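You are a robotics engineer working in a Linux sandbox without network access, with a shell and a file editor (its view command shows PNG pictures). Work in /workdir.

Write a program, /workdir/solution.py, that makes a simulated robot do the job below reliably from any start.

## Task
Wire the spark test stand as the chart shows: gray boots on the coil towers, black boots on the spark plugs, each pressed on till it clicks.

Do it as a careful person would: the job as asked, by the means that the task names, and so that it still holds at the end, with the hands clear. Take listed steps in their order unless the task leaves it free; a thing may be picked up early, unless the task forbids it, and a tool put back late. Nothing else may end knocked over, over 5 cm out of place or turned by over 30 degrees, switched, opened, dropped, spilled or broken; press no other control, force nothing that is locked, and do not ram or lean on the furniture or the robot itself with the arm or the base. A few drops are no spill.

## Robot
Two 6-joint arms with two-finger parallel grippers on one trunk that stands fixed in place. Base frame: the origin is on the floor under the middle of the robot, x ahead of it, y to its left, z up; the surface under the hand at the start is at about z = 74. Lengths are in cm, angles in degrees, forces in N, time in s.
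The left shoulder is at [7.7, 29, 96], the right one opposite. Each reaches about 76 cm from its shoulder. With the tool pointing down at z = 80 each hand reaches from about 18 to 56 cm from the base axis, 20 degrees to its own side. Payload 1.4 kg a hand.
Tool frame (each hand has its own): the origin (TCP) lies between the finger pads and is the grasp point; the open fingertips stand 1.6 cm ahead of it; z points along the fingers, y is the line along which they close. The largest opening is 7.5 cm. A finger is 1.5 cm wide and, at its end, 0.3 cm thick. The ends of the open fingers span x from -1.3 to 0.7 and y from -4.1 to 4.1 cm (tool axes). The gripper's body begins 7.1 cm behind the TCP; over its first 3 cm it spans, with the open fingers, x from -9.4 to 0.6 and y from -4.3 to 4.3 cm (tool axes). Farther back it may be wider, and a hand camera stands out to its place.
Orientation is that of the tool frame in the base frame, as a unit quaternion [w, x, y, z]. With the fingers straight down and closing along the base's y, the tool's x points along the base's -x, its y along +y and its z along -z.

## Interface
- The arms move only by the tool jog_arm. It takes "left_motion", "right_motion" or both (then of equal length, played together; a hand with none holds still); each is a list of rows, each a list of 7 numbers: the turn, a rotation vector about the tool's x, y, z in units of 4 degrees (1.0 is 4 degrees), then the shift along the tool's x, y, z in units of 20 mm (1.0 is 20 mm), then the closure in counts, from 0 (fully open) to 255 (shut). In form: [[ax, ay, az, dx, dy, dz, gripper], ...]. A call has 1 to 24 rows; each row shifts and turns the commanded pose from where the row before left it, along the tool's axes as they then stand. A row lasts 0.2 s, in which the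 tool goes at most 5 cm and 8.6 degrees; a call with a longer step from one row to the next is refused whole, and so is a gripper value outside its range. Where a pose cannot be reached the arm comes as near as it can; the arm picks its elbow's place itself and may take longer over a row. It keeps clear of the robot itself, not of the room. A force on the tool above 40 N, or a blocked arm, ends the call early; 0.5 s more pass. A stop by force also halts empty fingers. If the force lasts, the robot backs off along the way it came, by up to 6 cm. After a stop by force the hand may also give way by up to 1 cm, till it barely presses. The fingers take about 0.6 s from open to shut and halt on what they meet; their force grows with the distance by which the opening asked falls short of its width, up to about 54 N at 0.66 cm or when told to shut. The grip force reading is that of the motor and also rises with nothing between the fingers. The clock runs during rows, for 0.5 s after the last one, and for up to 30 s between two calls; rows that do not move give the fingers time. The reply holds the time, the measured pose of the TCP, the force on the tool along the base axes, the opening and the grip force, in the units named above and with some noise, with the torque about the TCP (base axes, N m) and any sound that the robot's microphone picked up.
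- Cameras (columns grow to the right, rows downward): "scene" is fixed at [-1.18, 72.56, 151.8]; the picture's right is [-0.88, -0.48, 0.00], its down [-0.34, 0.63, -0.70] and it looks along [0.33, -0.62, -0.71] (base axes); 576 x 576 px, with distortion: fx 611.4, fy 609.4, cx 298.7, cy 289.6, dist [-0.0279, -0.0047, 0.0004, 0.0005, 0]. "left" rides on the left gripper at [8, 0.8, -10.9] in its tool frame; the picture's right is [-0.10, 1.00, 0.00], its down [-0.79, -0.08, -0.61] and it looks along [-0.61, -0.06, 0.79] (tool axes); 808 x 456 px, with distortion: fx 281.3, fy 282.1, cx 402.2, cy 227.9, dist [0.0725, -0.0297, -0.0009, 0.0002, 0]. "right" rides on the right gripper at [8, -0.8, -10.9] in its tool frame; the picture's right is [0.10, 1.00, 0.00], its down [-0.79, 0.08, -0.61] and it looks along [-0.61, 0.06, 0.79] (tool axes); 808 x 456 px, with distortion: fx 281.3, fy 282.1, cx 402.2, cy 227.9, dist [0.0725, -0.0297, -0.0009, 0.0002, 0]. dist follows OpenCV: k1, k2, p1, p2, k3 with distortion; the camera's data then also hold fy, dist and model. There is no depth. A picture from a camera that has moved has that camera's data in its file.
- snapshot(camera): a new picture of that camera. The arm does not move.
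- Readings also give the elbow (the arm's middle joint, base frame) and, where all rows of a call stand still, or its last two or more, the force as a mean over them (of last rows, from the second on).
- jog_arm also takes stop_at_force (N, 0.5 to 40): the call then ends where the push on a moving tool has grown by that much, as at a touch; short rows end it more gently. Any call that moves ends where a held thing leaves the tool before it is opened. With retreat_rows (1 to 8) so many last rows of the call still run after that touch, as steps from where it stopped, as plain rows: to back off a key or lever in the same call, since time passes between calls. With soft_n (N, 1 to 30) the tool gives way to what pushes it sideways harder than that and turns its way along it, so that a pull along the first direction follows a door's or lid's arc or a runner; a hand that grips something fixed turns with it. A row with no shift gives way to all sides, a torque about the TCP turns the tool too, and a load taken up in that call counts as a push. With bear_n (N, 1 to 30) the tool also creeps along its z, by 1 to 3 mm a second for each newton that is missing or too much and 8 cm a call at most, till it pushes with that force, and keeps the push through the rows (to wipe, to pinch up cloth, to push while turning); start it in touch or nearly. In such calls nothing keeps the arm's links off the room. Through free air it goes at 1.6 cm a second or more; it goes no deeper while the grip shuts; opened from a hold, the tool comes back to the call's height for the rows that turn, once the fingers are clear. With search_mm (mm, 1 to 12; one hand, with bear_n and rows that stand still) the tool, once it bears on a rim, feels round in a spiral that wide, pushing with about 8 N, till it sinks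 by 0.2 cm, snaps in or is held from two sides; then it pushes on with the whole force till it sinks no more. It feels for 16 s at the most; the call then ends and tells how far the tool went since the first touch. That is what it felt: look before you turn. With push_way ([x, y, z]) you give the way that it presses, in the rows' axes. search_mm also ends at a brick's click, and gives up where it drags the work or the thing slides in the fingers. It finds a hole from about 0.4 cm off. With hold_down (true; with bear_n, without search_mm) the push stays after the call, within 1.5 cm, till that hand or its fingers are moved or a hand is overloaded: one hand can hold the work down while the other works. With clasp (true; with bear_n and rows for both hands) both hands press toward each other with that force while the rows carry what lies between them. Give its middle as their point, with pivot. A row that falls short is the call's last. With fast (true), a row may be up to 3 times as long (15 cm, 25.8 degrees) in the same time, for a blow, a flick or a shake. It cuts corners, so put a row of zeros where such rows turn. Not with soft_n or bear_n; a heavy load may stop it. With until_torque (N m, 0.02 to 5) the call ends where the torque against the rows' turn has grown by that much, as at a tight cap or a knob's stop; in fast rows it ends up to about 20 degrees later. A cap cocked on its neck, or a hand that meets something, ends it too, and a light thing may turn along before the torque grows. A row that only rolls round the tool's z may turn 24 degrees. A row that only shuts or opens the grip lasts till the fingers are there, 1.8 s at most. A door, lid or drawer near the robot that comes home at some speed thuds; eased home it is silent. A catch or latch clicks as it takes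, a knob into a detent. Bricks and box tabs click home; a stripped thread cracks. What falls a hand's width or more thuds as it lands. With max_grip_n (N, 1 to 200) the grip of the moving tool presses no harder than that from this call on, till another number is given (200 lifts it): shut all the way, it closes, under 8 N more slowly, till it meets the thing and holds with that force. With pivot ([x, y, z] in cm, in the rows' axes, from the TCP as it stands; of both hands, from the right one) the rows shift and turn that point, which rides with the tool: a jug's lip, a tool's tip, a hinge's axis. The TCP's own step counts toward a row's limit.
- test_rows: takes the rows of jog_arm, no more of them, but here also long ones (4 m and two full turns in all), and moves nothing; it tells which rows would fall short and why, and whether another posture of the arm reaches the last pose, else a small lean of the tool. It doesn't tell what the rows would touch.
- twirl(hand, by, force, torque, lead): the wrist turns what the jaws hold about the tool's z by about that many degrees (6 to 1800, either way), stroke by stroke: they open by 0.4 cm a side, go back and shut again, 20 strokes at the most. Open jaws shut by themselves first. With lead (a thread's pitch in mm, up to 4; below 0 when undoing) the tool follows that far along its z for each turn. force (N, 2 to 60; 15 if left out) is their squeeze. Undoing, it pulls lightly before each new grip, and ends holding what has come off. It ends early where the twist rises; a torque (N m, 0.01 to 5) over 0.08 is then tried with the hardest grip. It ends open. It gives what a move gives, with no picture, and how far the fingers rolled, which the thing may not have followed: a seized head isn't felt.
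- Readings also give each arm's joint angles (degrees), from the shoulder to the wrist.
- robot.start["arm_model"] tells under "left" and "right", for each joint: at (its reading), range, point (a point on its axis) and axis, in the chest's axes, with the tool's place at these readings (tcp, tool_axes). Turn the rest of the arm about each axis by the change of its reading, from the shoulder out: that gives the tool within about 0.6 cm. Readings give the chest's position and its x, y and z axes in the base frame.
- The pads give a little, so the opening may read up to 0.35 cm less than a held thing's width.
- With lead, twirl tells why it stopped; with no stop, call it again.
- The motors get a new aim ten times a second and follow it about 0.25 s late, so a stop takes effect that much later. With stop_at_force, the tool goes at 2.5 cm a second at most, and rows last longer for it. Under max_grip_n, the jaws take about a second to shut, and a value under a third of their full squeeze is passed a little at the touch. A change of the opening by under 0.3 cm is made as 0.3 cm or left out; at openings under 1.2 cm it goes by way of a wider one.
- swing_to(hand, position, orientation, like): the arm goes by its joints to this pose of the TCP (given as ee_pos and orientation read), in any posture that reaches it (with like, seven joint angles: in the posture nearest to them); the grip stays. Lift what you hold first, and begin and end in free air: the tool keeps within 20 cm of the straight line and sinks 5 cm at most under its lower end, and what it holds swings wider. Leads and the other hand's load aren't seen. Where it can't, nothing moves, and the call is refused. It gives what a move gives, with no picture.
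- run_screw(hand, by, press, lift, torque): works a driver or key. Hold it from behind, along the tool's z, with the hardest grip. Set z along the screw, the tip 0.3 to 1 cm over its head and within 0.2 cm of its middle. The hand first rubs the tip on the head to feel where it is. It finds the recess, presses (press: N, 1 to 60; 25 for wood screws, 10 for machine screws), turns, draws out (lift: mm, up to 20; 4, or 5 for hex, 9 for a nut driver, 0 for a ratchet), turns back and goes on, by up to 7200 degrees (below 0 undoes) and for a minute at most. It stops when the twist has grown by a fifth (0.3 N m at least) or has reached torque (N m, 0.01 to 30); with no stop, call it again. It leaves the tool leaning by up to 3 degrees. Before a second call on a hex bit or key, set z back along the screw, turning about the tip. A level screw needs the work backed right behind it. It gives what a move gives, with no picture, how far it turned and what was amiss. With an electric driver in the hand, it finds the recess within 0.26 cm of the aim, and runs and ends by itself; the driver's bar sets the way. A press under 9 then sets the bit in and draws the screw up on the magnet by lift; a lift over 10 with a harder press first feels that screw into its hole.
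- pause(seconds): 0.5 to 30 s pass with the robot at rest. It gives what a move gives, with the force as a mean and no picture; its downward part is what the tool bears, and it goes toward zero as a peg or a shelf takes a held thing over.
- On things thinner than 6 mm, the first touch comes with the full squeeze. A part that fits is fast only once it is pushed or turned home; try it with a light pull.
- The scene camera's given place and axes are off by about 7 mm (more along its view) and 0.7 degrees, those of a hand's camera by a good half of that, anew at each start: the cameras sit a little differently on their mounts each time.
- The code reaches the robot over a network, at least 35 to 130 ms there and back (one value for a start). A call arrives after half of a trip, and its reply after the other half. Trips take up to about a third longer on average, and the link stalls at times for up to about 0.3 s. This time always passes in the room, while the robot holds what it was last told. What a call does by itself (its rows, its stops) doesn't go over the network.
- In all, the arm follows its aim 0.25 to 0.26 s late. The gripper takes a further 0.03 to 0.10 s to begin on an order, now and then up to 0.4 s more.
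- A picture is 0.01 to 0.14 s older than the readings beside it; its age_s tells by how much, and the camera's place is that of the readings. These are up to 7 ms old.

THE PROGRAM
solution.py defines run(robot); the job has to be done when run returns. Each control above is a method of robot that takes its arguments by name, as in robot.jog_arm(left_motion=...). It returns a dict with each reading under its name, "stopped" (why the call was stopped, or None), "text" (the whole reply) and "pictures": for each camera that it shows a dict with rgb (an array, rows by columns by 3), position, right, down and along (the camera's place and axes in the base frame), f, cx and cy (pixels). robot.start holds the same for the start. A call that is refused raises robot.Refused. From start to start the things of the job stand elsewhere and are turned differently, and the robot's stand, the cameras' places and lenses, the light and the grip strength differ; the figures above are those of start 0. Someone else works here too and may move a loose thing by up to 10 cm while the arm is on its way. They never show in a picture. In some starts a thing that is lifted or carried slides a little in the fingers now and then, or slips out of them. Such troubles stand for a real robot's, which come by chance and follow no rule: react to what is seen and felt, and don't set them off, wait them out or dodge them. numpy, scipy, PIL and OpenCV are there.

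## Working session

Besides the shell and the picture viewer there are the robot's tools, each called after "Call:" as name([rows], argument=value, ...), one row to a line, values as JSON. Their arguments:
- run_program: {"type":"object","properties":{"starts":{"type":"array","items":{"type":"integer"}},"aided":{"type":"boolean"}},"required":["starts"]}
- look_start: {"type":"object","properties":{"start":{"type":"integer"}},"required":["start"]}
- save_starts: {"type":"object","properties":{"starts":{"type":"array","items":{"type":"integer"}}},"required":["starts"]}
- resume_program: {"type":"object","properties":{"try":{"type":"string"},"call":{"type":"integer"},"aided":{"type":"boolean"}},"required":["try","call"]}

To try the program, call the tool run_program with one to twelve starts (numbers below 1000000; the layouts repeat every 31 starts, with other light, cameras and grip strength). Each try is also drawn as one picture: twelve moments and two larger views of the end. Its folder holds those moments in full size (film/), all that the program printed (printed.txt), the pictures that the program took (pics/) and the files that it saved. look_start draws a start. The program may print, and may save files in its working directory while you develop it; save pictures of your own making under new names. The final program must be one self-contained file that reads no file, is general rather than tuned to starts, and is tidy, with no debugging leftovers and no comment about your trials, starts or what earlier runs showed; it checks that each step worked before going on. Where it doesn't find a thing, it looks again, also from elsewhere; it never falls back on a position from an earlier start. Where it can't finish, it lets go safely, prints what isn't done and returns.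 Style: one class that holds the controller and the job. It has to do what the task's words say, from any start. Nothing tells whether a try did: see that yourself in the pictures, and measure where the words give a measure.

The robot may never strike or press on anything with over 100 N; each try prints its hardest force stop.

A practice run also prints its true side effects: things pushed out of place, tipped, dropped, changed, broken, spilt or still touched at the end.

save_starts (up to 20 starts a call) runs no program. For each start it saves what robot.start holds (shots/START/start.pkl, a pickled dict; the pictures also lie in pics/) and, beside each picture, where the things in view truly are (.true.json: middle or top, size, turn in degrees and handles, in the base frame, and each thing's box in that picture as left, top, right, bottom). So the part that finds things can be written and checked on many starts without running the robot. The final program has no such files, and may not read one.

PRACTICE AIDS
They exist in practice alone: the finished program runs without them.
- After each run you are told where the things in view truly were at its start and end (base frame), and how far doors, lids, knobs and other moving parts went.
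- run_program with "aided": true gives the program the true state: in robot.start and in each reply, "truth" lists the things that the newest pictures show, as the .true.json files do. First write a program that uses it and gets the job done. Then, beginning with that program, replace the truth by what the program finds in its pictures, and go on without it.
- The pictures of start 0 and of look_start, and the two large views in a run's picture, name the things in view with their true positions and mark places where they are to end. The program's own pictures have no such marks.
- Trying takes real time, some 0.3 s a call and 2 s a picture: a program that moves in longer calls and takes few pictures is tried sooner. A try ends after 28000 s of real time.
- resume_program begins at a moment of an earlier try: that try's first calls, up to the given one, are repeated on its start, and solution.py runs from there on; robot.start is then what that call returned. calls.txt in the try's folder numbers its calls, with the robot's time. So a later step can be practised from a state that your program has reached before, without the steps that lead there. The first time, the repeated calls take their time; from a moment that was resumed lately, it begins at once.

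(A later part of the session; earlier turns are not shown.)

```bash
cd /workdir; cat src/h_space.py src/g_calib.py src/e_stand.py
```

```text
# --------------------------------------------------------------- clearance
# Obstacles are balls (x, y, z, radius) in the stand's frame.

HEIGHTS = np.array([-1.4, 0.0, 1.4, 3.3, 4.5, 5.2, 6.0, 10.2, 10.3])  # above the TCP
FRONTS = np.array([0.75, 2.0, 3.15, 4.85, 6.3, 8.1, 9.7, 9.8, 7.6])  # how far the hand reaches ahead there
THICKNESS = np.array([0.25, 0.5, 0.75, 1.55, 2.1, 2.4, 2.45, 2.45, 1.5])
CAMERA_BOX = np.array([8.85, 0.8, -12.0]) + np.array(list(itertools.product((-1.25, 1.25), repeat=3))) @ np.array(
    [[-0.79, -0.08, -0.61], [-0.1, 1.0, 0.0], [-0.61, -0.06, 0.79]])
PLATFORM = np.array([[-20.0, -42.0, 81.0], [16.0, 42.0, 86.0]])


def row_of_balls(start, end, radius):
    count = int(np.linalg.norm(np.subtract(end, start)) / 0.8) + 2
    return np.c_[np.linspace(start, end, count), np.full(count, radius)]


def stand_balls():
    rows = [((x, -15.4, z), (x, 15.4, z), 0.35) for x, z in ((2.77, 5.25), (2.77, 2.5), (6.37, 5.25))]
    rows += [((x, -16.5, z), (x, 16.5, z), 0.5) for x in (10.95, 11.95) for z in (9.3, 11.3)]
    rows += [((0.0, -19.2, 0.3), (0.0, 19.2, 0.3), 0.3)]
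    for side in (1, -1):
        rows += [((0, side * y, 0.3), (12.6, side * y, 0.3), 0.3) for y in (17.5, 19.2)]
        rows += [((2.77, side * 15.4, z), (6.37, side * 15.4, z), 0.35) for z in (2.5, 5.25)]
        rows += [((11.45, side * 15, 1), (11.45, side * 15, 8.8), 1.15)]
        rows += [((x, side * 18.1, 0.4), (x, side * 18.1, 0.5), 0.75) for x in (1.1, 11.3)]
    for y in COLUMNS:
        rows += [((0.55, y, TOWER_Z), (2, y, TOWER_Z), 0.62), ((6.2, y, PLUG_Z), (6.3, y, PLUG_Z), 0.3),
                 ((6.9, y, PLUG_Z), (8, y, PLUG_Z), 0.47), ((8.7, y, PLUG_Z), (10, y, PLUG_Z), 0.7)]
    return np.vstack([row_of_balls(*row) for row in rows])


def chart_balls(pose):
    face = on_chart(*np.meshgrid(np.linspace(-19.5, 19.5, 14), np.arange(1.5, 30, 3))) + [1.5, 0, -1]
    centres = apply(pose, np.vstack([face, list(itertools.product((5, 8, 11, 14), (-19.5, 19.5), [0]))]))
    return np.c_[centres, np.full(len(centres), 2.0)]


def boot_balls(boot, cable=3.0):
    """Balls that fill a boot and a piece of its cable."""
    stations = np.r_[np.arange(-cable, 0, 0.7), np.linspace(0.3, length_of(boot.kind) - 0.7, 6)]
    return np.c_[along(boot, stations), np.interp(stations, *PROFILE[boot.kind].T, left=CABLE)]


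def cable_balls(view, boot):
    """Balls for the cables that the view shows on the table around a boot."""
    spots = at_height(view, np.argwhere(view.red & ~view.hidden)[:, ::-1], CABLE)
    spots = np.unique(np.rint(3 * spots[np.linalg.norm(spots - along(boot, 2.5), axis=1) < 4]), axis=0) / 3
    return np.c_[spots[:, :2], np.tile([0.5, 0.12], (len(spots), 1))]


def ball_clearance(poses, gap, balls):
    """For each tool pose, about how far the hand stays from the nearest ball."""
    middle = poses[:, :3, 3].mean(axis=0)
    balls = balls[np.linalg.norm(balls[:, :3] - middle, axis=1) < 19 + np.abs(poses[:, :3, 3] - middle).max()]
    if not len(balls):
        return np.full(len(poses), 9.0)
    local = ((balls[None, :, :3] - poses[:, None, :3, 3]) @ poses[:, :3, :3]).astype(np.float32)
    back, aside, height = local[..., 0], np.abs(local[..., 1]), -local[..., 2]
    outer = np.maximum(gap / 2 + np.interp(height, HEIGHTS, THICKNESS), 4.3 * (height > 6.7) * (height < 10.3))
    hand = np.maximum.reduce([0.72 * (-back - np.interp(height, HEIGHTS, FRONTS)), back - FINGER_BACK, aside - outer,
                              HEIGHTS[0] - height, np.minimum(gap / 2 - aside, 6.7 - height)])
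    camera = np.maximum.reduce([np.abs(back - 5.3) - 5.3, aside - 2.2, np.abs(height - 12) - 2])
    return (np.minimum(hand, camera) - balls[:, 3]).min(axis=1)


def hand_corners(poses, hand, gap):
    """The hand's outermost corners at each tool pose, the camera's first."""
    corners = np.vstack([CAMERA_BOX * [1, HANDS[hand], 1], finger_corners(gap, 1).reshape(-1, 3),
                         finger_corners(gap, -1).reshape(-1, 3),
                         list(itertools.product((-9.8, 0.7), (-4.3, 4.3), (-7.1, -10.1))), [(4, 0, -10), (2, 0, -14)],
                         list(itertools.product((-8.5, 0), (-4, 4), (-19, -26)))])
    return corners @ np.swapaxes(poses[:, :3, :3], 1, 2) + poses[:, None, :3, 3]


def platform_clearance(corners):
    """For each set of corners in the base frame, its distance from the robot's own platform."""
    return np.maximum(PLATFORM[0] - corners, corners - PLATFORM[1]).max(axis=2).min(axis=1)


def shortfall(values, wanted):
    return np.maximum(1 - values / wanted, 0) ** 2


# ------------------------------------------------------------------- grips

OPENING = {"gray": 3.2, "black": 2.9, "cable": 2.1}
STATION = {"gray": 2.7, "black": 3.3}  # where the pads best hold a boot
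SEATED = {"gray": 1.75, "black": 2.2}  # how deep a post goes into a boot that has clicked
LEANS = np.radians([0, 7, -7, 14, -14, 22, -22, 32, -32])
ROLLS = frame(about(0, LEANS))
SIDESTEPS = np.array([0, 0.25, -0.25, 0.5, -0.5])


def grip_choices(kind, either_way):
    """Tool poses in a boot's frame, and how much each is disliked."""
    yaw, pitch, shift, depth = np.array(list(itertools.product(
        (0, 180)[:1 + either_way], (-10, -4, 1, 5, 9, 13, 17, 22, 27, 32, 38, 45),
        (-0.6, -0.3, 0, 0.3 if kind == "gray" else -0.9), (0.7, 1.0)))).T
    axes = attitude(yaw, pitch)
    pads = np.stack([np.full_like(depth, -0.2), 0 * depth, depth], axis=1)
    origins = (STATION[kind] + shift)[:, None] * X - (axes @ pads[:, :, None])[..., 0]
    return frame(axes, origins), yaw / 400 + 0.1 * ((pitch - 17) / 20) ** 2 + 0.4 * shift ** 2 + 1.2 * (depth - 0.7) ** 2


def pinch_choices(lead):
    """Tool poses that pinch a lead's cable near its bend, the points pinched, and how much each is disliked."""
    node, yaw, pitch, lean = np.array(list(itertools.product(
        range(11, 40), (0, 180), (0, 12, 24, 36), (0, 5, -5, 10, -10)))).T
    ways = unit(lead.points[node + 2] - lead.points[node - 2])
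    axes = attitude(np.degrees(np.arctan2(ways[:, 1], ways[:, 0])) + yaw, pitch, lean)
    straight = np.linalg.norm(lead.points[node + 3] - lead.points[node - 3], axis=1) / (6 * STEP)
    dislike = ((node - 25) / 18) ** 2 + 3 * (1 - straight) + (pitch / 70) ** 2 + (lean / 30) ** 2 + 2 * ways[:, 2] ** 4
    return frame(axes, lead.points[node] - 0.3 * axes[..., 2]), node, dislike


def off_table(poses, gap, height):
    """Tool poses, each raised as far as it takes to keep the fingertips at a height."""
    tips = np.vstack([finger_corners(gap, side)[0] for side in (1, -1)])
    lowest = (poses[..., 2, :3] @ tips.T).min(axis=-1) + poses[..., 2, 3]
    return frame(origin=np.multiply.outer(np.maximum(height - lowest, 0), Z)) @ poses


def boot_pose(middle, heading):
    """The pose of a level boot, from where its middle is."""
    return frame(about(2, heading), middle) @ frame(origin=-2.1 * X)


def heading_of(boot):
    return np.arctan2(boot.pose[1, 0], boot.pose[0, 0])


def side_of(post):
    return 1 if tip_of(post)[1] > 0 else -1


def kind_of(post):
    return "gray" if post in TOWERS else "black"


def tip_of(post):
    if post in TOWERS:
        return np.array([0, COLUMNS[TOWERS.index(post)], TOWER_Z])
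    return np.array([PLUG_X, COLUMNS[PLUGS.index(post)], PLUG_Z])


def boot_on(post, depth, spread=(3, 2, 0.3, 0.1, 0.15)):
    return boot_at(kind_of(post), tip_of(post) + (depth - length_of(kind_of(post))) * X, X, spread)


def levelled(boot):
    """A boot's pose, rolled so that its y is level."""
    return frame(np.column_stack([boot.pose[:3, 0], *across(boot.pose[:3, 0])]), boot.pose[:3, 3])


def lifted(poses, lean_axes, height):
    return frame(poses[..., :3, :3], poses[..., :3, 3] + height * lean_axes[..., :3, 2])


def gripped(boot):
    """A boot in the tool's frame, as the fingers centre it between them."""
    return boot_at(boot.kind, boot.pose[:3, 3] * [1, 0, 1], unit(boot.pose[:3, 0] * [1, 0, 1]), np.ones(5))


# ------------------------------------------------------------- calibration
# The unknowns: each arm's six joint errors, then the stand's place and yaw in the base frame.

ERROR_SPREAD = np.r_[np.tile(np.radians([1.8, 0.6, 0.7, 2.5, 2.0, 2.2]), 2), 30, 30, 0.1, 0.2]
ERROR_MEAN = np.r_[np.zeros(12), 39, 0, TABLE, 0]
UNMODELLED = np.diag(np.repeat([np.radians(0.3), 0.17], 3) ** 2)


def stand_pose(errors):
    return frame(about(2, errors[15]), errors[12:15])


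def joint_errors(errors, hand):
    return errors[:6] if hand == "left" else errors[6:12]


def camera_pose(errors, hand, joints, mount):
    """A hand camera's pose in the stand's frame, and how it moves in its own axes with the unknowns."""
    tool, spins, points = chain(hand, joints + joint_errors(errors, hand))
    pose, jacobian = tool @ mount, np.zeros((16, 6))
    joint_errors(jacobian, hand)[:] = np.hstack([spins, np.cross(spins, pose[:3, 3] - points)])
    jacobian[12:15, 3:] = -np.eye(3)
    jacobian[15] = -np.r_[Z, np.cross(Z, pose[:3, 3] - errors[12:15])]
    return inverse(stand_pose(errors)) @ pose, np.kron(np.eye(2), pose[:3, :3].T) @ jacobian.T


def calibrate(errors, sightings):
    """The unknowns that explain the cameras' sightings of the stand, outliers aside, and their covariance."""
    prior = np.diag(ERROR_SPREAD ** -2.0)
    for tolerance in (300, 100, 30, 15, 15):
        information, pull = prior.copy(), prior @ (ERROR_MEAN - errors)
        for seen in sightings:
            pose, jacobian = camera_pose(errors, seen.hand, seen.joints, seen.mount)
            miss = step_of(inverse(pose) @ seen.pose)
            weighted = jacobian.T @ seen.weight / (1 + miss @ seen.weight @ miss / tolerance)
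            information, pull = information + weighted @ jacobian, pull + weighted @ miss
        errors = errors + np.linalg.solve(information, pull)
    return errors, np.linalg.inv(information)


def register(view, model, blocked, expected, covariance, widely):
    """Place a view on the stand, if allowed also far from where it is expected. Returns the edges' information."""
    reach = np.linalg.norm(expected[:3, 3] - [5, np.clip(expected[1, 3], -15, 15), 5])
    doubt = view.focal[0] * np.sqrt(np.trace(covariance[:2, :2]) + np.trace(covariance[3:5, 3:5]) / reach ** 2)
    results = []
    for spread in [covariance] * int(doubt < 9) + [covariance + 25 * UNMODELLED] * int(widely or doubt >= 9):
        view.pose, starts = expected, [expected]
        if spread is not covariance:
            if home_in(view, model, blocked, spread) < 0.5:
                break
            starts = [frame(origin=shift * Y) @ view.pose for shift in (0, 4, -4)]
        for view.pose in starts:
            share, count, information = track(view, model, blocked, 10, expected, spread)
            if share > 0.55 and count >= 30:
                results.append((share, view.pose, information))
        if results and max(result[0] for result in results) > 0.7:
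            break
    view.share, view.pose, information = max(results, key=lambda result: result[0], default=(0, expected, None))
    return information


# ------------------------------------------------------------------- stand
# Stand frame: origin on the table under the middle of the tower tips, x along the towers and plugs.

TOWERS, PLUGS = "ABCDEFGH", "12345678"
COLUMNS = 14.0 - 4.0 * np.arange(8)
TOWER_Z, PLUG_Z, PLUG_X = 3.76, 10.35, 5.9
CHART_TILT = np.radians(30)


def stand_model():
    model = SimpleNamespace(boxes=[], cones=[])
    add_box(model, (-0.3, 12.9), (-19.5, 19.5), (0, 0.6), 0.2)
    add_box(model, (2.42, 6.72), (-15.75, 15.75), (0.6, 5.6), 0.15)
    add_box(model, (10.45, 12.45), (-17, 17), (8.8, 11.78), 0.45)
    add_box(model, (10.45, 12.45), (-16, 16), (11.78, 11.79), 0.85, False)
    add_box(model, (10.64, 10.9), (-14.1, 14.1), (6.3, 8.8), 0.2)
    add_box(model, (10.63, 10.64), (-8, 8), (6.32, 8.38), 0.45)
    for side in (1, -1):
        add_box(model, (10.66, 12.2), sorted((14.07 * side, 15.95 * side)), (0.6, 8.8), 0.15)
        for x in (1.1, 11.3):
            add_turned(model, (x, 18.1 * side, 0), Z, [(0.6, 0.8), (1.2, 0.7)], 0.4, False)
    for y in COLUMNS:
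        add_turned(model, (0, y, TOWER_Z), X, [(-0.01, 0.24), (0, 0.24)], 0.5)
        add_turned(model, (0, y, TOWER_Z), X, [(0, 0.4), (0.3, 0.62)], 0.15, False)
        add_turned(model, (0, y, TOWER_Z), X, [(0.3, 0.62), (2.42, 0.62)], 0.15)
        add_turned(model, (0, y, PLUG_Z), X, [(PLUG_X, 0.3), (6.48, 0.3)], 0.7, False)
        add_turned(model, (0, y, PLUG_Z), X, [(6.48, 0.47), (8.15, 0.47), (8.15, 0.6), (9.6, 0.6)], 0.9)
        add_turned(model, (0, y, PLUG_Z), X, [(9.6, 0.8), (10.45, 0.8)], 0.6, False)
    return model


def correlation(view, level, blocked, pixels, shades):
    """For each row of pixels, how well the picture's shades there go with the expected ones."""
    used = ~flagged(blocked, pixels)
    seen, known = (used * (values - (used * values).sum(1, keepdims=True) / (used.sum(1, keepdims=True) + 1e-9))
                   for values in (sample(level, pixels), np.log(shades)))
    return (seen * known).sum(1) / np.sqrt((seen ** 2).sum(1) * (known ** 2).sum(1) + 1e-9), used.mean(1)


def find_stand(view, model, blocked):
    """The stand's pose on the table that matches the picture's shades best, and their correlation."""
    eye, level = view.pose[:3, 3], cv2.GaussianBlur(np.log(view.light + 15), (0, 0), 1.5)
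    aims = np.array([(x, y, 0) for x in np.arange(-3, 15, 2.0) for y in np.linspace(-23, 23, 17)]
                    + [(x, y, 11.6) for x in (11.3, 12.2) for y in np.linspace(-15, 15, 16)])

    def search(middle, spans, counts):
        local_eye = about(2, -middle[2]) @ (eye - [middle[0], middle[1], TABLE])
        rays = unit(aims - local_eye)
        reach, shades = cast(model, local_eye, rays)
        points = local_eye + rays * np.minimum(reach, -local_eye[2] / rays[:, 2])[:, None]
        trials = middle + np.array(list(itertools.product(*(np.linspace(-s, s, n) for s, n in zip(spans, counts)))))
        placed = points @ about(2, -trials[:, 2]) + np.c_[trials[:, :2], np.full(len(trials), TABLE)][:, None]
        score, share = correlation(view, level, blocked, project(view, placed), shades)
        score *= np.minimum(share / 0.6, 1)
        return score.max(), tuple(trials[score.argmax()])

    _, best = max(search(np.array([39.0, y, 0.0]), (15, 12, 0.3), (25, 21, 7)) for y in (-25, 0, 25))
    match, best = search(np.array(best), (2.5, 2.5, 0.1), (11, 11, 9))
    return frame(about(2, best[2]), [best[0], best[1], TABLE]), match


def home_in(view, model, blocked, covariance):
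    """Bring a view that may be far off near to the stand by its shades; returns their correlation."""
    eye, random = view.pose[:3, 3], np.random.default_rng(0)
    aims = random.uniform([-3, -23, 0], [15, 23, 0], (700, 3))
    aims[:250] = random.uniform([6, -18, 10], [13, 18, 11.6], (250, 3))
    aims = aims[~flagged(blocked, project(view, aims))]
    if len(aims) < 60:
        return 0.0
    rays = unit(aims - eye)
    reach, shades = cast(model, eye, rays)
    reach = np.minimum(reach, -eye[2] / np.minimum(rays[:, 2], -1e-3))
    near = reach < np.linalg.norm(aims - eye, axis=1) + 22
    local, shades = apply(inverse(view.pose), eye + rays * reach[:, None])[near], shades[near]
    level = cv2.GaussianBlur(np.log(view.light + 15), (0, 0), 2)
    stiffness, mean, spread = np.linalg.inv(covariance), np.zeros(6), covariance
    for count in (900, 400, 300, 300):
        steps = random.multivariate_normal(mean, spread, count)
        steps[0] = mean
        moved = (local - steps[:, None, 3:]) @ Rotation.from_rotvec(steps[:, :3]).as_matrix()
        score, share = correlation(view, level, blocked, to_pixels(view, moved), shades)
        merit = score * np.minimum(share / 0.7, 1) - 0.003 * ((steps @ stiffness) * steps).sum(1)
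        best = np.argsort(-merit)[:24]
        mean, spread = steps[best[:8]].mean(axis=0), 1.3 * np.cov(steps[best].T) + 0.005 * covariance
    view.pose = view.pose @ nudge(steps[best[0]])
    return float(score[best[0]])


def on_chart(aside, up):
    """Points of the chart's face in its frame, whose origin is at the middle of its foot."""
    return np.stack(np.broadcast_arrays(up * np.sin(CHART_TILT), aside, up * np.cos(CHART_TILT)), axis=-1).reshape(-1, 3)


def find_chart(views):
    """The chart's pose behind the stand, by its two rows of squares, and how well they match."""
    aside, up = np.meshgrid(np.arange(-20.6, 20.7, 1.212), (3, 7.3, 9.3, 11.5, 15.8, 17.7, 19.7))
    in_square = (np.abs(aside % 4.85 - 2.425) < 1.7) & (np.abs(aside) < 19)
    shades = np.select([in_square & (abs(up - 8.3) < 2), in_square & (up > 17)], [0.5, 0.3], 0.8).ravel()
    levels, best = [cv2.GaussianBlur(np.log(view.light + 15), (0, 0), 2) for view in views], np.array([30.0, 0, 0])
    for spans, counts in (((5, 12, 0.2), (11, 31, 11)), ((1.5, 5.6, 0.04), (9, 37, 7))):
        trials = best + np.array(list(itertools.product(*(np.linspace(-s, s, n) for s, n in zip(spans, counts)))))
        placed = on_chart(aside, up) @ about(2, -trials[:, 2]) + trials[:, None] * [1, 1, 0]
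        scores, shares = np.stack([correlation(view, level, view.hidden, project(view, placed), shades)
                                   for view, level in zip(views, levels)], axis=1)
        match = (scores * shares).sum(axis=0) / np.maximum(shares.sum(axis=0), 0.5)
        best = trials[match.argmax()]
    return frame(about(2, best[2]), best * [1, 1, 0]), match.max()
```

```bash
cd /workdir; cat src/f_boots.py src/f_cables.py; cat dev/wrap.py
```

```text
# ------------------------------------------------------------------- boots
# A boot's frame has its origin where the cable enters it, and x toward its mouth.

CABLE = 0.315
PADS = np.array([-0.2, 0, 0.7])  # where the fingers hold a boot, in the tool's frame
PROFILE = {"gray": np.array([(0, 0.41), (1.62, 1.01), (4.2, 1.01)]),
           "black": np.array([(0, 0.41), (1.98, 0.855), (5.17, 0.855)])}
END_PROBES = np.array([  # along the boot, toward the eye, aside; weight: red is due if it is positive, else none is
    (-0.2, 0.35, 0, 3), (-0.7, 0.35, 0, 2), (-1.3, 0.3, 0, 1.5), (-1.9, 0.3, 0, 0.6),
    (0.25, 0.5, 0, -3), (0.7, 0.65, 0, -2), (1.4, 0.9, 0, -1), (2.5, 0.9, 0, -0.7), (3.5, 0.9, 0, -0.5),
    *((s, toward, side * aside, weight) for side in (1, -1) for s, toward, aside, weight in (
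        (-0.25, 0.25, 0.2, 1.5), (-1.2, 0.25, 0.2, 1), (0.3, 0.35, 0.35, -2), (0.9, 0.5, 0.55, -1.5),
        (1.6, 0.5, 0.75, -0.8), (-0.3, 0, 0.6, -0.5), (-1.3, 0, 0.6, -0.4)))])

STUB = np.array([(0, -1.5, 1), (-2, -4, 1), (2, -4, 1), (0, -8, 1),  # pixels about a held cable's end; 1: red is due
                 (0, 2.5, 0), (0, 6, 0), (-5, 3, 0), (5, 3, 0), (-9, 0, 0), (9, 0, 0)])


def boot_at(kind, junction, axis, spread):
    """A boot and its uncertainty; spread is of its pitch, yaw (degrees) and place along, aside and up."""
    scale = np.r_[1e-3, np.radians(spread[:2]), spread[2:]]
    return SimpleNamespace(kind=kind, pose=frame(np.column_stack([axis, *across(axis)]), junction),
                           covariance=np.diag(scale ** 2))


def loosened(boot, degrees, cm):
    extra = np.diag(np.r_[0, np.radians([degrees] * 2), [cm] * 3] ** 2)
    return SimpleNamespace(kind=boot.kind, pose=boot.pose, covariance=boot.covariance + extra)


def on_table(view, boot, doubt):
    """A boot moved along the line of sight till it lies on the table."""
    eye, middle = view.pose[:3, 3], along(boot, 2.5)
    shift = (middle - eye) * (PROFILE[boot.kind][-1, 1] + 0.03 - middle[2]) / (middle - eye)[2]
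    return boot_at(boot.kind, boot.pose[:3, 3] + shift, boot.pose[:3, 0], (3, 3, doubt, doubt, 0.09))


def carried(pose, boot):
    """The same boot in another frame."""
    return SimpleNamespace(kind=boot.kind, pose=pose @ boot.pose, covariance=boot.covariance)


def length_of(kind):
    return PROFILE[kind][-1, 0]


def along(boot, distance):
    return boot.pose[:3, 3] + np.multiply.outer(distance, boot.pose[:3, 0])


def boot_hull(boot):
    ring = np.array([(0, np.cos(a), np.sin(a)) for a in np.arange(10) * np.pi / 5])
    return apply(boot.pose, np.vstack([s * X + r * ring for s, r in PROFILE[boot.kind]]))


def probe_pixels(view, junctions, axes, probes):
    offset = view.pose[:3, 3] - junctions
    toward = unit(offset - axes * (offset * axes).sum(1, keepdims=True))
    return project(view, junctions[:, None] + probes[:, :3] @ np.stack([axes, toward, np.cross(axes, toward)], 1))


def end_score(view, junctions, axes):
    """How well, up to 1, a red cable ends at each junction, coming along its axis."""
    pixels = probe_pixels(view, junctions, axes, END_PROBES)
    weights = END_PROBES[:, 3]
    miss = np.abs(np.clip(2 * sample(view.redness, pixels) - 0.3, 0, 1) - (weights > 0))
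    return 1 - np.where(flagged(view.hidden, pixels), 0.5 * (END_PROBES[:, 0] < 1), miss) @ np.abs(weights) / 10


def shade_of(view, boot):
    """The boot's lightness as a share of that of the table about it."""
    body = probe_pixels(view, boot.pose[None, :3, 3], boot.pose[None, :3, 0],
                        np.array([(s, 0.6, y) for s in np.arange(0.7, 3.6, 0.4) for y in (-0.3, 0.3)]))[0]
    around = project(view, along(boot, 2.0) * [1, 1, 0] + np.array(list(itertools.product(*[range(-6, 7, 2)] * 2, [0]))))
    body, around = (sample(view.light, p[~flagged(view.hidden | view.red, p)]) for p in (body, around))
    return np.median(body) / np.percentile(around, 75) if len(body) > 4 and len(around) > 4 else np.nan


def boot_edges(view, boot):
    """Outline points and tangents of the boot and its cable, a point inside for each, and which are the cable's."""
    stations, radii = np.vstack([(-1.7, CABLE), (0, CABLE), PROFILE[boot.kind]]).T
    first, last = np.array([0, 2, 3]), np.array([1, 3, 4])
    points, tangents = turned_edges(view.pose[:3, 3], along(boot, stations[first]), np.tile(boot.pose[:3, 0], (3, 1)),
                                    stations[last] - stations[first], radii[first], radii[last], along=5, around=16)
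    eye = apply(inverse(boot.pose), view.pose[:3, 3])
    taper = (radii[3] - radii[2]) / stations[3]
    near_arc, far_arc = np.array([0, 1, 2, 13, 14, 15]), np.arange(5, 11)
    shown = np.zeros(points.shape[:2], bool)
    shown[:, :10] = True
    shown[1] &= abs(radii[2] + taper * eye[0]) < 0.9 * np.hypot(eye[1], eye[2])
    shown[0, 26 + near_arc] = True
    shown[2, 26 + (near_arc if eye[0] < stations[-1] else far_arc)] = True
    cone = np.nonzero(shown)[0]
    return points[shown], tangents[shown], along(boot, (stations[first] + stations[last])[cone] / 2), cone == 0


def fit_boot(view, boot):
    """The boot refined on one picture; its merit, about 1 at best, tells how well it shows there."""
    random, prior = np.random.default_rng(0), np.diag(np.r_[np.ones(6), 0.12, 0.12, 0.6, 0.7] ** -2)
    prior[:6, :6] = np.linalg.inv(boot.covariance)  # the other unknowns: the cable's bend, and how blur swells outlines
    mean, spread = np.zeros(6), boot.covariance
    for count in (2500, 600, 400):
        steps = np.vstack([mean, random.multivariate_normal(mean, spread, count)])
        axes = Rotation.from_rotvec(steps[:, :3]).apply(X) @ boot.pose[:3, :3].T
        merit = end_score(view, apply(boot.pose, steps[:, 3:]), axes) - 0.012 * ((steps @ prior[:6, :6]) * steps).sum(1)
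        best = steps[np.argsort(-merit)[:20]]
        mean, spread = best[0], 0.5 * np.cov(best.T) + 0.02 * boot.covariance
    found = SimpleNamespace(kind=boot.kind, pose=boot.pose @ nudge(mean), eye=view.pose[:3, 3])
    beside_red = view.hidden | grown(view.red, 2)
    wide = int(np.clip(0.6 * view.focal[0] / np.linalg.norm(found.pose[:3, 3] - view.pose[:3, 3]), 5, 12))
    for reach in (wide, 4):
        points, tangents, inside, cable = boot_edges(view, found)
        pixels, normals = normals_in(view, points, tangents)
        inward = np.sign(((project(view, inside) - pixels) * normals).sum(1))
        red = edge_peaks(view.tint, pixels, normals, inward, reach, view.hidden, 0.08)
        body = edge_peaks(view.light, pixels, normals, -inward * (boot.kind == "black"), reach, beside_red, 0.012)
        places, strength = (np.where(cable[:, None], a, b) for a, b in zip(red, body))
        jacobian = motion_jacobian(view, found.pose, points, normals)
        bendable = apply(inverse(found.pose), points)[:, :1] < -0.05
        jacobian = np.c_[jacobian, jacobian[:, 1:3] * bendable, inward * cable, inward * ~cable]
        pull, start = np.r_[step_of(inverse(found.pose) @ boot.pose), np.zeros(4)], np.zeros(10)
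        if reach > 4:
            start, information, _ = settle(jacobian, places, strength * cable[:, None], (3, 3, 2), prior, pull, start)
            steps = random.multivariate_normal(start, 1.5 * np.linalg.inv(prior + information), 500)
            miss = places - (steps @ jacobian.T)[:, :, None]
            support = (np.sqrt(strength) / (1 + (miss / 1.2) ** 2)).max(axis=2).sum(axis=1)
            start = steps[(support - 0.3 * (((steps - pull) @ prior) * (steps - pull)).sum(1)).argmax()]
        step, information, weight = settle(jacobian, places, strength, (1.5, 1.2, 1, 0.8, 0.8), prior, pull, start)
        found.pose = found.pose @ nudge(step)
    found.covariance = np.linalg.inv(prior + information)[:6, :6]
    found.end = float(end_score(view, found.pose[None, :3, 3], found.pose[None, :3, 0])[0])
    share = (weight > 0.5)[~cable].sum() / max((~cable & ~flagged(beside_red, pixels)).sum(), 12)
    found.merit = 1.6 * found.end + 0.6 * min(share, 0.9) - 1.1
    return found


def rim_pixels(view, boot, station, radius, squash=1.0):
    """Pixels of the near side of a circle about the boot's axis; the middle one faces the eye."""
    axis, angles = boot.pose[:3, 0], np.linspace(-0.8, 0.8, 9)[:, None]
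    aside = unit(np.cross(axis, view.pose[:3, 3] - along(boot, station)))
    return project(view, along(boot, station) + radius * (np.cos(angles) * np.cross(aside, axis) + squash * np.sin(angles) * aside))


def end_pixels(view, boot):
    """Where the cable's end and the mouth's rim show in the picture."""
    return np.array([rim_pixels(view, boot, 0, CABLE)[4], rim_pixels(view, boot, *PROFILE[boot.kind][-1])[4]])


def find_cable_end(view, near):
    """The pixel where a cable that comes down the picture enters its boot, or None."""
    spots = near + np.array(list(itertools.product(range(-9, 10), range(-40, 31))))
    spots = spots[((sample(view.redness, spots[:, None] + STUB[:, :2]) > 0.5) == STUB[:, 2]).all(axis=1)]
    if not len(spots):
        return None
    apart_from = np.linalg.norm(spots - spots[np.linalg.norm(spots - near, axis=1).argmin()], axis=1)
    end, steps = spots[apart_from < 7].mean(axis=0), np.arange(-10, 10.1, 0.5)
    grid = end + np.stack(np.meshgrid(steps, steps), axis=-1)
    tint = sample(view.tint, grid)
    column = np.average(steps, weights=np.maximum(tint[8:15].mean(axis=0) - 0.3 * tint.max(), 0))
    fall = -np.diff(tint[12:, np.abs(steps - column) < 1.6].mean(axis=1))
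    return end + [column, np.average(steps[13:] - 0.25, weights=np.maximum(fall - 0.3 * fall.max(), 0))]


def mouth_evidence(view, boot, squash, shifts):
    """For each shift down the picture, how clearly (0 to 1) the boot's smooth body ends at its mouth there."""
    rim, way = rim_pixels(view, boot, *PROFILE[boot.kind][-1], squash), unit(np.diff(end_pixels(view, boot), axis=0))
    spots = rim[:, None, None] + (shifts[:, None] + np.array([-8, -6, -4, -2, -1, 1, 2]))[..., None] * way
    level = np.log(sample(view.light, spots) + 20)
    edge = np.abs(level[..., 5:].sum(-1) - level[..., 3:5].sum(-1)) / 2
    return np.tanh(np.maximum(edge - 1.5 * np.abs(np.diff(level[..., :4])).max(-1), 0) / 0.15).mean(axis=0)


def fit_held(view, boot, gap):
    """A boot in the fingers, corrected for how it has slipped; None if it is gone. All is in the tool's frame."""
    expected = end_pixels(view, boot)
    end = find_cable_end(view, expected[0])
    if end is None:  # another cable may cover it
        return boot if sample(view.redness, expected[:1] - [0, 4])[0] > 0.5 else None
    slip, lever = np.linalg.norm(end - expected[0]), along(boot, 0.0) - PADS
    spread = np.diag(np.array([0.025, 0.012, 0.08, 0.04, 0.02]) + slip * np.array([0.012, 0, 0.02, 0, 0.01])) ** 2
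    droop = np.array([1, 0, -lever[2], 0, lever[0]])  # a tilt about the cable's end

    def moved(step):
        return carried(frame(origin=PADS) @ nudge(np.r_[0, step]) @ frame(origin=-PADS), boot)

    step, mouth, doubt = np.zeros(5), expected[1], 100.0
    for stage in range(4):
        now = end_pixels(view, moved(step))
        jacobian = np.stack([(end_pixels(view, moved(step + 1e-4 * e)) - now).ravel() / 1e-4 for e in np.eye(5)], axis=1)
        if stage == 2:
            shifts = np.arange(-2 * slip - 24, 2 * slip + 4, 0.25)
            evidence = mouth_evidence(view, moved(step), min((gap + 0.1) / (2 * PROFILE[boot.kind][-1, 1]), 1), shifts)
            best = (evidence - np.minimum(0.15 * (shifts / (slip + 3)) ** 2, 0.45)).argmax()
            if evidence[best] > 0.3:
                mouth, doubt = now[1] + shifts[best] * unit(now[1] - now[0]), 0.6
                spread += (0.02 * min(shifts[best] + 4, 0)) ** 2 * np.outer(droop, droop)
        weighted = jacobian.T * np.array([0.5, 0.5, 100, doubt]) ** -2
        step = np.linalg.solve(weighted @ jacobian + np.linalg.inv(spread), weighted @ (np.r_[end, mouth] - now.ravel() + jacobian @ step))
    return moved(step)


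def shade_fits(view, boot, slack=0.0):
    shade = shade_of(view, boot)
    return shade < 0.55 + slack if boot.kind == "black" else shade > 0.5 - slack


def behind_cable(view, boot):
    """Whether some cable comes between the camera and the boot."""
    return flagged(view.red, project(view, along(boot, np.linspace(0.5, 3.5, 7)))).mean() > 0.3


def post_is_bare(view, boot):
    """Whether a post, dark for a gray boot and light for a black one, shows where this boot should cover it."""
    probes = np.array([(length_of(boot.kind) - s, 0.45, y) for s in (0.4, 0.6, 0.8) for y in (-0.15, 0, 0.15)])
    pixels = probe_pixels(view, boot.pose[None, :3, 3], boot.pose[None, :3, 0], probes)[0]
    shades = sample(view.light, pixels[~flagged(view.hidden | view.red, pixels)]) / np.percentile(view.light, 85)
    return len(shades) > 3 and (np.median(shades) > 0.45) == (boot.kind == "black")


def is_propped(boot):
    return along(boot, 2.0)[2] > PROFILE[boot.kind][-1, 1] + 0.45 or abs(boot.pose[2, 0]) > 0.2


def loose_boots(view, within, height=1.0):
    """All boots that lie about level at a height and show in the view."""
    spots = at_height(view, np.argwhere(view.red & ~view.hidden)[:, ::-1], height)
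    spots = spots[np.linalg.norm(spots - view.pose[:3, 3], axis=1) < within]
    spots = np.unique(np.rint(spots * 4), axis=0) / 4
    if not len(spots):
        return []
    headings = about(2, np.radians(np.arange(0, 360, 12)))[:, :, 0]
    scores = np.array([end_score(view, spots, np.tile(axis, (len(spots), 1))) for axis in headings])
    score, heading = scores.max(axis=0), headings[scores.argmax(axis=0)]
    boots = []
    while score.max() > 0.55:
        k = score.argmax()
        score[np.linalg.norm(spots - spots[k], axis=1) < 1.0] = 0
        boots += [fit_boot(view, boot_at(kind, spots[k] - (1.0 - PROFILE[kind][-1, 1]) * Z, heading[k],
                                         (5, 10, 0.4, 0.4, 0.2))) for kind in PROFILE]
    return distinct([boot for boot in boots if boot.merit > 0.6 and shade_fits(view, boot)])


def look_alike(view, boot):
    """The one loose boot in the view that lies much like this one, some way off; or None."""
    alike = [other for other in loose_boots(view, 30) if other.kind == boot.kind and other.merit > 0.8
             and other.pose[:3, 0] @ boot.pose[:3, 0] > 0.95 and np.linalg.norm(along(other, 0.0) - along(boot, 0.0)) < 3.5]
    return alike[0] if len(alike) == 1 else None


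def distinct(boots):
    """The boots, best first, without second sightings of the same one."""
    kept = []
    for boot in sorted(boots, key=lambda boot: -boot.merit):
        if all(np.linalg.norm(along(boot, 0.7) - along(other, 0.7)) > 1.2 for other in kept):
            kept.append(boot)
    return kept


# ------------------------------------------------------------------ cables

STEP, NODES = 0.8, 41
LYING = np.interp(np.arange(NODES), [0, 12, 28, 40], [0.95, 0.35, 0.35, 0.95])  # heights along a lead that lies flat
GIRTH = np.r_[1.0, 1, 1, 0.9, 0.7, [CABLE] * NODES, 0.7, 0.9, 1, 1, 1]  # radii along a lead, from mouth to mouth


def triangulated(boot, views):
    """A boot from one view, placed along its line of sight by the others."""
    sight = np.r_[0, 0, 0, unit(boot.eye - along(boot, 0.0)) @ boot.pose[:3, :3]]
    found, merits = copy(boot), [boot.merit]
    found.covariance = boot.covariance + 0.8 * np.outer(sight, sight)
    for view in views:
        hidden = flagged(view.hidden, project(view, along(found, np.array([-1.5, 0, 2])))).any()
        if np.linalg.norm(view.pose[:3, 3] - boot.eye) > 4 and not hidden:
            again = fit_boot(view, loosened(found, 2, 0.15))
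            merits.append(again.merit)
            if again.merit > 0.6:
                found = again
    found.merit = np.mean(sorted(merits)[-2:])
    return found


def off_cable(view, points):
    """From 0 for points on the middle of a cable in the picture to 1 for points clear of all red; NaN if unseen."""
    if not hasattr(view, "inset"):
        inside, outside = (cv2.distanceTransform(np.uint8(mask), cv2.DIST_L2, 5) for mask in (view.red, ~view.red))
        view.inset = cv2.GaussianBlur(inside - outside, (0, 0), 0.8)
    pixels, depth = project(view, points), (points - view.pose[:3, 3]) @ view.pose[:3, 2]
    miss = np.clip((CABLE - sample(view.inset, pixels) * depth / view.focal[0]) / 0.6, 0, 1)
    return np.where(flagged(view.hidden, pixels), np.nan, miss ** 1.5)


def trace(views, boot, others):
    """Points along a boot's cable and their misfit, by a beam search for a gently bent way to another boot."""
    random = np.random.default_rng(0)
    ends = np.array([along(other, 0.0) for other in others if other.kind != boot.kind] + [99 * Z])
    paths = along(boot, 0.0) + random.normal(0, [0.1, 0.1, 0.25], (60, 1, 3))
    ways, costs = np.tile(-boot.pose[:3, 0], (60, 1)), np.zeros(60)
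    for node in range(1, NODES):
        parent = np.repeat(np.arange(len(costs)), 5000 // len(costs))
        supple = 0.16 + 0.24 * np.exp(-((node - NODES / 2) / 5) ** 4)
        swerve = random.normal(0, [1.3, 1.3, 0.8], (len(parent), 3)) * random.uniform(0.1, 1.3, (len(parent), 1))
        way = unit(ways[parent] + supple * swerve)
        points = paths[parent, -1] + STEP * way
        misses = np.array([off_cable(view, points) for view in views])
        short = np.linalg.norm(points[:, None] - ends, axis=2).min(axis=1) - (NODES - node) * STEP
        cost = (costs[parent] + 0.12 * ((way - ways[parent]) ** 2 @ [1, 1, 2.5]) / supple ** 2
                + 2 * (np.nansum(misses, axis=0) + 0.3) / (np.isfinite(misses).sum(axis=0) + 0.5)
                + 0.03 * np.abs(points[:, 2] - LYING[node]) + 0.1 * np.clip(short, 0, 3) ** 2)
        order = np.argsort(cost)[:2500]
        cells = np.rint(np.c_[points * 2, way * 2.5])[order] @ 601.0 ** np.arange(6)[::-1]
        keep = order[np.sort(np.unique(cells, return_index=True)[1])[:250]]
        paths, ways, costs = np.concatenate([paths[parent[keep]], points[keep, None]], axis=1), way[keep], cost[keep]
    return paths[0], costs[0]


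def apart(first, second):
    """Distances, as seen from above, between two sets of points."""
    return np.linalg.norm(first[:, None, :2] - second[None, :, :2], axis=2)


def traced_leads(views, boots):
    """The leads that these boots belong to: each with its boots by kind, and points from mouth to mouth."""
    found, leads = [(*trace(views, boot, boots), boot) for boot in boots], []
    for cable, misfit, boot in sorted(found, key=lambda entry: entry[1] - 15 * entry[2].merit):
        if misfit > 45 or any((apart(cable, lead.points).min(axis=1) < 0.7).mean() > 0.6 for lead in leads):
            continue
        misses = [np.linalg.norm(along(other, 0.0) - cable[-1]) + 9 * (other.kind == boot.kind) for other in boots]
        ends = [boots[np.argmin(misses)]] * int(min(misses) < 3)
        stations = STEP * np.arange(1, 6)
        beyond = along(ends[0], stations) if ends else cable[-1] + np.outer(stations, unit(cable[-1] - cable[-4]) * [1, 1, 0])
        points = np.vstack([along(boot, stations[::-1]), cable, beyond])
        glow = [np.where(off_cable(view, points) < 0.3,
                         np.log(sample(cv2.dilate(view.tint, np.ones((3, 3))), project(view, points)) + 9), np.nan)
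                for view in views]
        leads.append(SimpleNamespace(boots={end.kind: end for end in ends + [boot]}, points=points, glow=np.array(glow)))
    return leads


def beneath(lead, other):
    """From 1 if a lead clearly lies under another to -1 if on top: it is lower there, and in the other's shadow."""
    distance = apart(lead.points, other.points)
    if lead is other or distance.min() > 0.75:
        return 0.0
    lower = (other.points[:, 2] - lead.points[:, 2:])[distance < 0.9].mean()
    darker = (other.glow[:, None] - lead.glow[:, :, None])[:, distance < 1.7]
    return np.tanh(lower / 0.8 + np.nansum(darker) / (np.isfinite(darker).sum() + 10) / 0.05)


def lie_of(lead):
    """A level frame between a lead's boots; its x points away from the bend."""
    middle = lead.points[[2, -3]].mean(axis=0)
    way = middle - lead.points[20:31].mean(axis=0)
    return boot_pose([*middle[:2], 1.0], np.arctan2(way[1], way[0]))


def wing_of(lead):
    """To which side of its gray boot's heading a lead bends: 1 to the left, -1 to the right."""
    pose = lead.boots["gray"].pose
    order = 1 if np.linalg.norm(lead.points[5] - pose[:3, 3]) < np.linalg.norm(lead.points[-6] - pose[:3, 3]) else -1
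    ways = np.diff(lead.points[::order][13:-13], axis=0)
    return 1 if np.cross(ways[:-1], ways[1:])[:, 2].sum() < 0 else -1


# ================= development wrapper
import pickle, time, os, traceback
np.set_printoptions(precision=2, suppress=True, linewidth=220, legacy='1.25')
DEG = np.repeat([57.3, 1], 3)
def W(*a):
    with open('log.txt', 'a') as f: print(*a, file=f)
class Counting:
    def __init__(s, r): s.r = r; s.n = 0; s.start = r.start; s.Refused = r.Refused; s.pic = None
    def jog_arm(s, **k):
        s.n += 1; r = s.r.jog_arm(**k)
        x = [l for l in r['text'].split('\n') if not l.startswith(('t:', 'left_', 'right_', 'chest')) and 'joints allow' not in l and not l.startswith('stops so far')]
        if x or r['stopped']: W('      !! call', s.n, r['stopped'], x)
        return r
    def swing_to(s, **k):
        s.n += 1; W('      !! swing', s.n); return s.r.swing_to(**k)
    def snapshot(s, **k):
        s.n += 1; r = s.r.snapshot(**k); s.pic = r['pictures'][k['camera']]; s.truth = r.get('truth'); return r
def bdesc(b):
    a = b.pose[:3, 0]
    return f"{b.kind[0]}{along(b, length_of(b.kind) / 2)} yaw{np.degrees(np.arctan2(a[1], a[0])):.0f} up{np.degrees(np.arcsin(a[2])):.0f} m{getattr(b, 'merit', 0):.2f}"
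def pdesc(T):
    R = T[:3, :3] @ DOWN; e = Rotation.from_matrix(R).as_euler('ZXY', degrees=True)
    return f"{T[:3, 3]} y{e[0]:.0f} l{e[1]:.0f} p{-e[2]:.0f}"
FITS = []
_fit = fit_boot
def fit_boot(view, boot):
    f = _fit(view, boot); FITS.append((view.pose, boot, f)); return f
class Dev(SparkStandWirer):
    shot = 0; pending = None; quiet = False; op = -1
    def flush(s):
        if s.pending:
            d = s.pending; d['fits'] = FITS[-3:] if len(FITS) <= 3 else []; d['loose'] = s.loose if len(FITS) > 3 else []
            pickle.dump(d, open(f"v{d['n']:03d}.pkl", 'wb'))
        FITS.clear(); s.pending = None
    def look(s, view=None, gap=None, place=True):
        s.flush(); before = s.tool(); t = time.time()
        v = super().look(view, gap, place); s.shot += 1; v.share = getattr(v, 'share', -1)
        p = dict(s.robot.pic); p['rgb'] = cv2.imencode('.jpg', p['rgb'], [1, 97])[1]
        s.pending = dict(n=s.shot, pic=p, pose=v.pose.copy(), hand=s.hand, mount=s.mount[s.hand], gap=s.gap(), depths=dict(s.depths), held=s.held, expected=before @ s.mount[s.hand], truth=getattr(s.robot, "truth", None), errors=s.errors.copy(), share=v.share)
        W(f"    look {s.shot} c{s.robot.n} {s.hand[0]} share {v.share:.2f} at {pdesc(s.tool())} corr {(s.tool() - before)[:3, 3]} {np.degrees(turn_of(s.tool()[:3, :3] @ before[:3, :3].T))} gap {s.gap()} cpu {time.time() - t:.1f}")
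        return v
    def drive(s, stops, *a, **k):
        ok = super().drive(stops, *a, **k); s.drives = getattr(s, 'drives', 0) + 1
        if s.quiet is not False:
            h = s.hand; R = s.tool()[:3, :3] @ s.held.pose[:3, 0]
            W(f"      c{s.robot.n} mouth {s.mouth(s.quiet)} ax {np.degrees(R[1:])} F {s.reply[h + '_force']} lag {(s.aim[h] - s.reading(h))[:3, 3]} gap {s.gap()}")
        elif getattr(s, 'goal', None) is not None: s.tr.append(str((s.tool() - s.goal)[:3, 3]))
        return ok
    def reach(s, goal, *a, **k):
        s.goal, s.tr = goal, []; r = super().reach(goal, *a, **k); s.goal = None
        W(f"    reach c{s.robot.n} {pdesc(goal)} {' '.join(s.tr)} F {s.reply[s.hand + '_force']}"); return r
    def travel(s, goal, *a, **k):
        super().travel(goal, *a, **k); W(f"    travel c{s.robot.n} t{s.reply['t']:.0f} {s.hand[0]} {pdesc(goal)} err {(s.tool() - goal)[:3, 3]} q {np.degrees(s.joints()).round()}")
    def slide(s, post, rolled, depth, most):
        W('    slide', post, round(depth, 2)); s.quiet = post
        try: return super().slide(post, rolled, depth, most)
        finally: s.quiet = False
    def plan(s, boot, *a, **k):
        t = time.time(); p = super().plan(boot, *a, **k)
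        W(f"    plan {bdesc(boot)} -> {p.hand} cost {p.cost:.2f} grip {pdesc(p.roll @ p.grip)} cpu {time.time() - t:.1f}"); return p
    def survey(s, *a):
        t = time.time(); v = super().survey(*a); W('    loose', '; '.join(map(bdesc, s.loose))); s.views = v; return v
    def find_lead(s, post):
        l = super().find_lead(post); s.flush()
        pickle.dump(dict(best=l, lying=s.lying, loose=s.loose, shots=list(range(s.shot - len(s.views) + 1, s.shot + 1))), open(f'leads{s.shot:03d}.pkl', 'wb')); s.views = None
        W(f"    # LEAD look {s.shot} {bdesc(l.boots.get('gray') or l.boots['black'])} wing {'gray' in l.boots and wing_of(l)} ends {len(l.boots)} others {len(s.lying)}"); return l
    def find_black(s, lead):
        b = super().find_black(lead); s.views = None; W(f"    # BLACK look {s.shot} {bdesc(b)}"); return b
    def lay_down(s, *a):
        W('    # LAY', a); super().lay_down(*a)
    def plan_pinch(s, lead):
        p = super().plan_pinch(lead); W(f"    # PINCHPLAN cost {p.cost:.2f} {pdesc(p.pose)}"); return p
    def pinch(s, lead, plan):
        W(f"    # PINCH look {s.shot + 1}"); return super().pinch(lead, plan)
    def draw(s, boot, shift):
        W('    # DRAW', bdesc(boot), shift); super().draw(boot, shift)
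    def inspect(s):
        s.flush(); s.op += 1; W(f'== op {s.op} inspect look {s.shot + 1}')
        super().inspect(); W('    # INSPECT', ' '.join(f"{k}:{v:.2f}" for k, v in sorted(s.depths.items())))
    def follow(s, stops):
        try: super().follow(stops)
        finally:
            if s.held: W(f"    follow c{s.robot.n} {pdesc(s.tool())} F {s.reply[s.hand + '_force']} gap {s.gap()}")
    def open_to(s, gap):
        if gap == 0 and FITS: W('    boot', bdesc(FITS[-1][2]), s.versus(FITS[-1][2]))
        super().open_to(gap)
        if gap == 0: W('    squeeze gap', s.gap(), s.reply[s.hand + '_gripper_force'])
    def see_on(s, post):
        try: return super().see_on(post)
        finally: W('    seen', post, bdesc(FITS[-1][2]), 'mouth', along(FITS[-1][2], length_of(kind_of(post))) - tip_of(post))
    def let_go(s):
        import sys
        W('    # NOTE', f'c{s.robot.n} look {s.shot}', sys.exc_info()[1]); s.notes = getattr(s, 'notes', 0) + 1
        if s.notes >= 7: raise KeyboardInterrupt
        super().let_go()
    def calibrate_hands(s):
        if not RESUME: super().calibrate_hands()
    def versus(s, b):
        T = s.robot.truth
        if not T: return ''
        T = [t for t in (T['things'] if isinstance(T, dict) else T) if t['name'] == b.kind + ' boot']
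        if not T: return ''
        b = carried(stand_pose(s.errors), b); c = along(b, length_of(b.kind) / 2); t = min(T, key=lambda t: np.linalg.norm(c - t['centre']))
        return f"| est-true {c - t['centre']} up {np.degrees(np.arcsin(b.pose[2, 0])):.1f} tilt {t.get('tilt')}"
    def check_held(s):
        old = s.held; super().check_held(); g = s.grip_now(); s.pending['held'] = s.held; s.pending['held0'] = old
        W(f"    held {'COVERED' if old is s.held else 'moved'} {np.linalg.norm(along(old, 4.5) - along(s.held, 4.5)):.2f} grip {pdesc(g)} mouth {apply(s.tool(), along(s.held, length_of(s.held.kind)))} {s.versus(carried(s.tool(), s.held))}")
    def wire(s, lead, posts):
        s.turn = getattr(s, 'turn', 0) + 1
        if s.turn <= getattr(s, 'skip', 0): return
        s.flush(); s.views = None
        pickle.dump({k: v for k, v in s.__dict__.items() if k not in ('robot', 'reply')} | dict(calls=s.robot.n), open(f'ck{s.op + 1:02d}.pkl', 'wb'))
        super().wire(lead, posts)
    def move(s, lead, post):
        s.flush(); s.op += 1
        W(f"== op {s.op} {lead}->{post} c{s.robot.n} t{s.reply['t']:.0f} real {time.time() - s.t0:.0f}")
        if s.op >= STOP: raise KeyboardInterrupt
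        super().move(lead, post)
def run(robot):
    r = Counting(robot)
    try:
        if RESUME:
            d = Dev.__new__(Dev); d.__dict__.update(pickle.load(open(RESUME, 'rb'))); d.robot, d.reply, r.n = r, robot.start, d.calls
            if 'left_ee_pos' not in d.reply: d.reply = robot.pause(seconds=0.5); r.n += 1
            d.t0 = time.time(); d.skip, d.turn = d.turn - 1, 0; d.run()
        else:
            d = Dev(r); d.t0 = time.time(); d.run()
    except KeyboardInterrupt: pass
    except Exception:
        W(traceback.format_exc()); print(traceback.format_exc().split('\n')[-2])
    d.flush(); W('== end', d.reply['t'], time.time() - d.t0); print('op', getattr(d, 'op', None), 't', d.reply['t'], 'real', round(time.time() - d.t0), len(d.depths), 'on')
```

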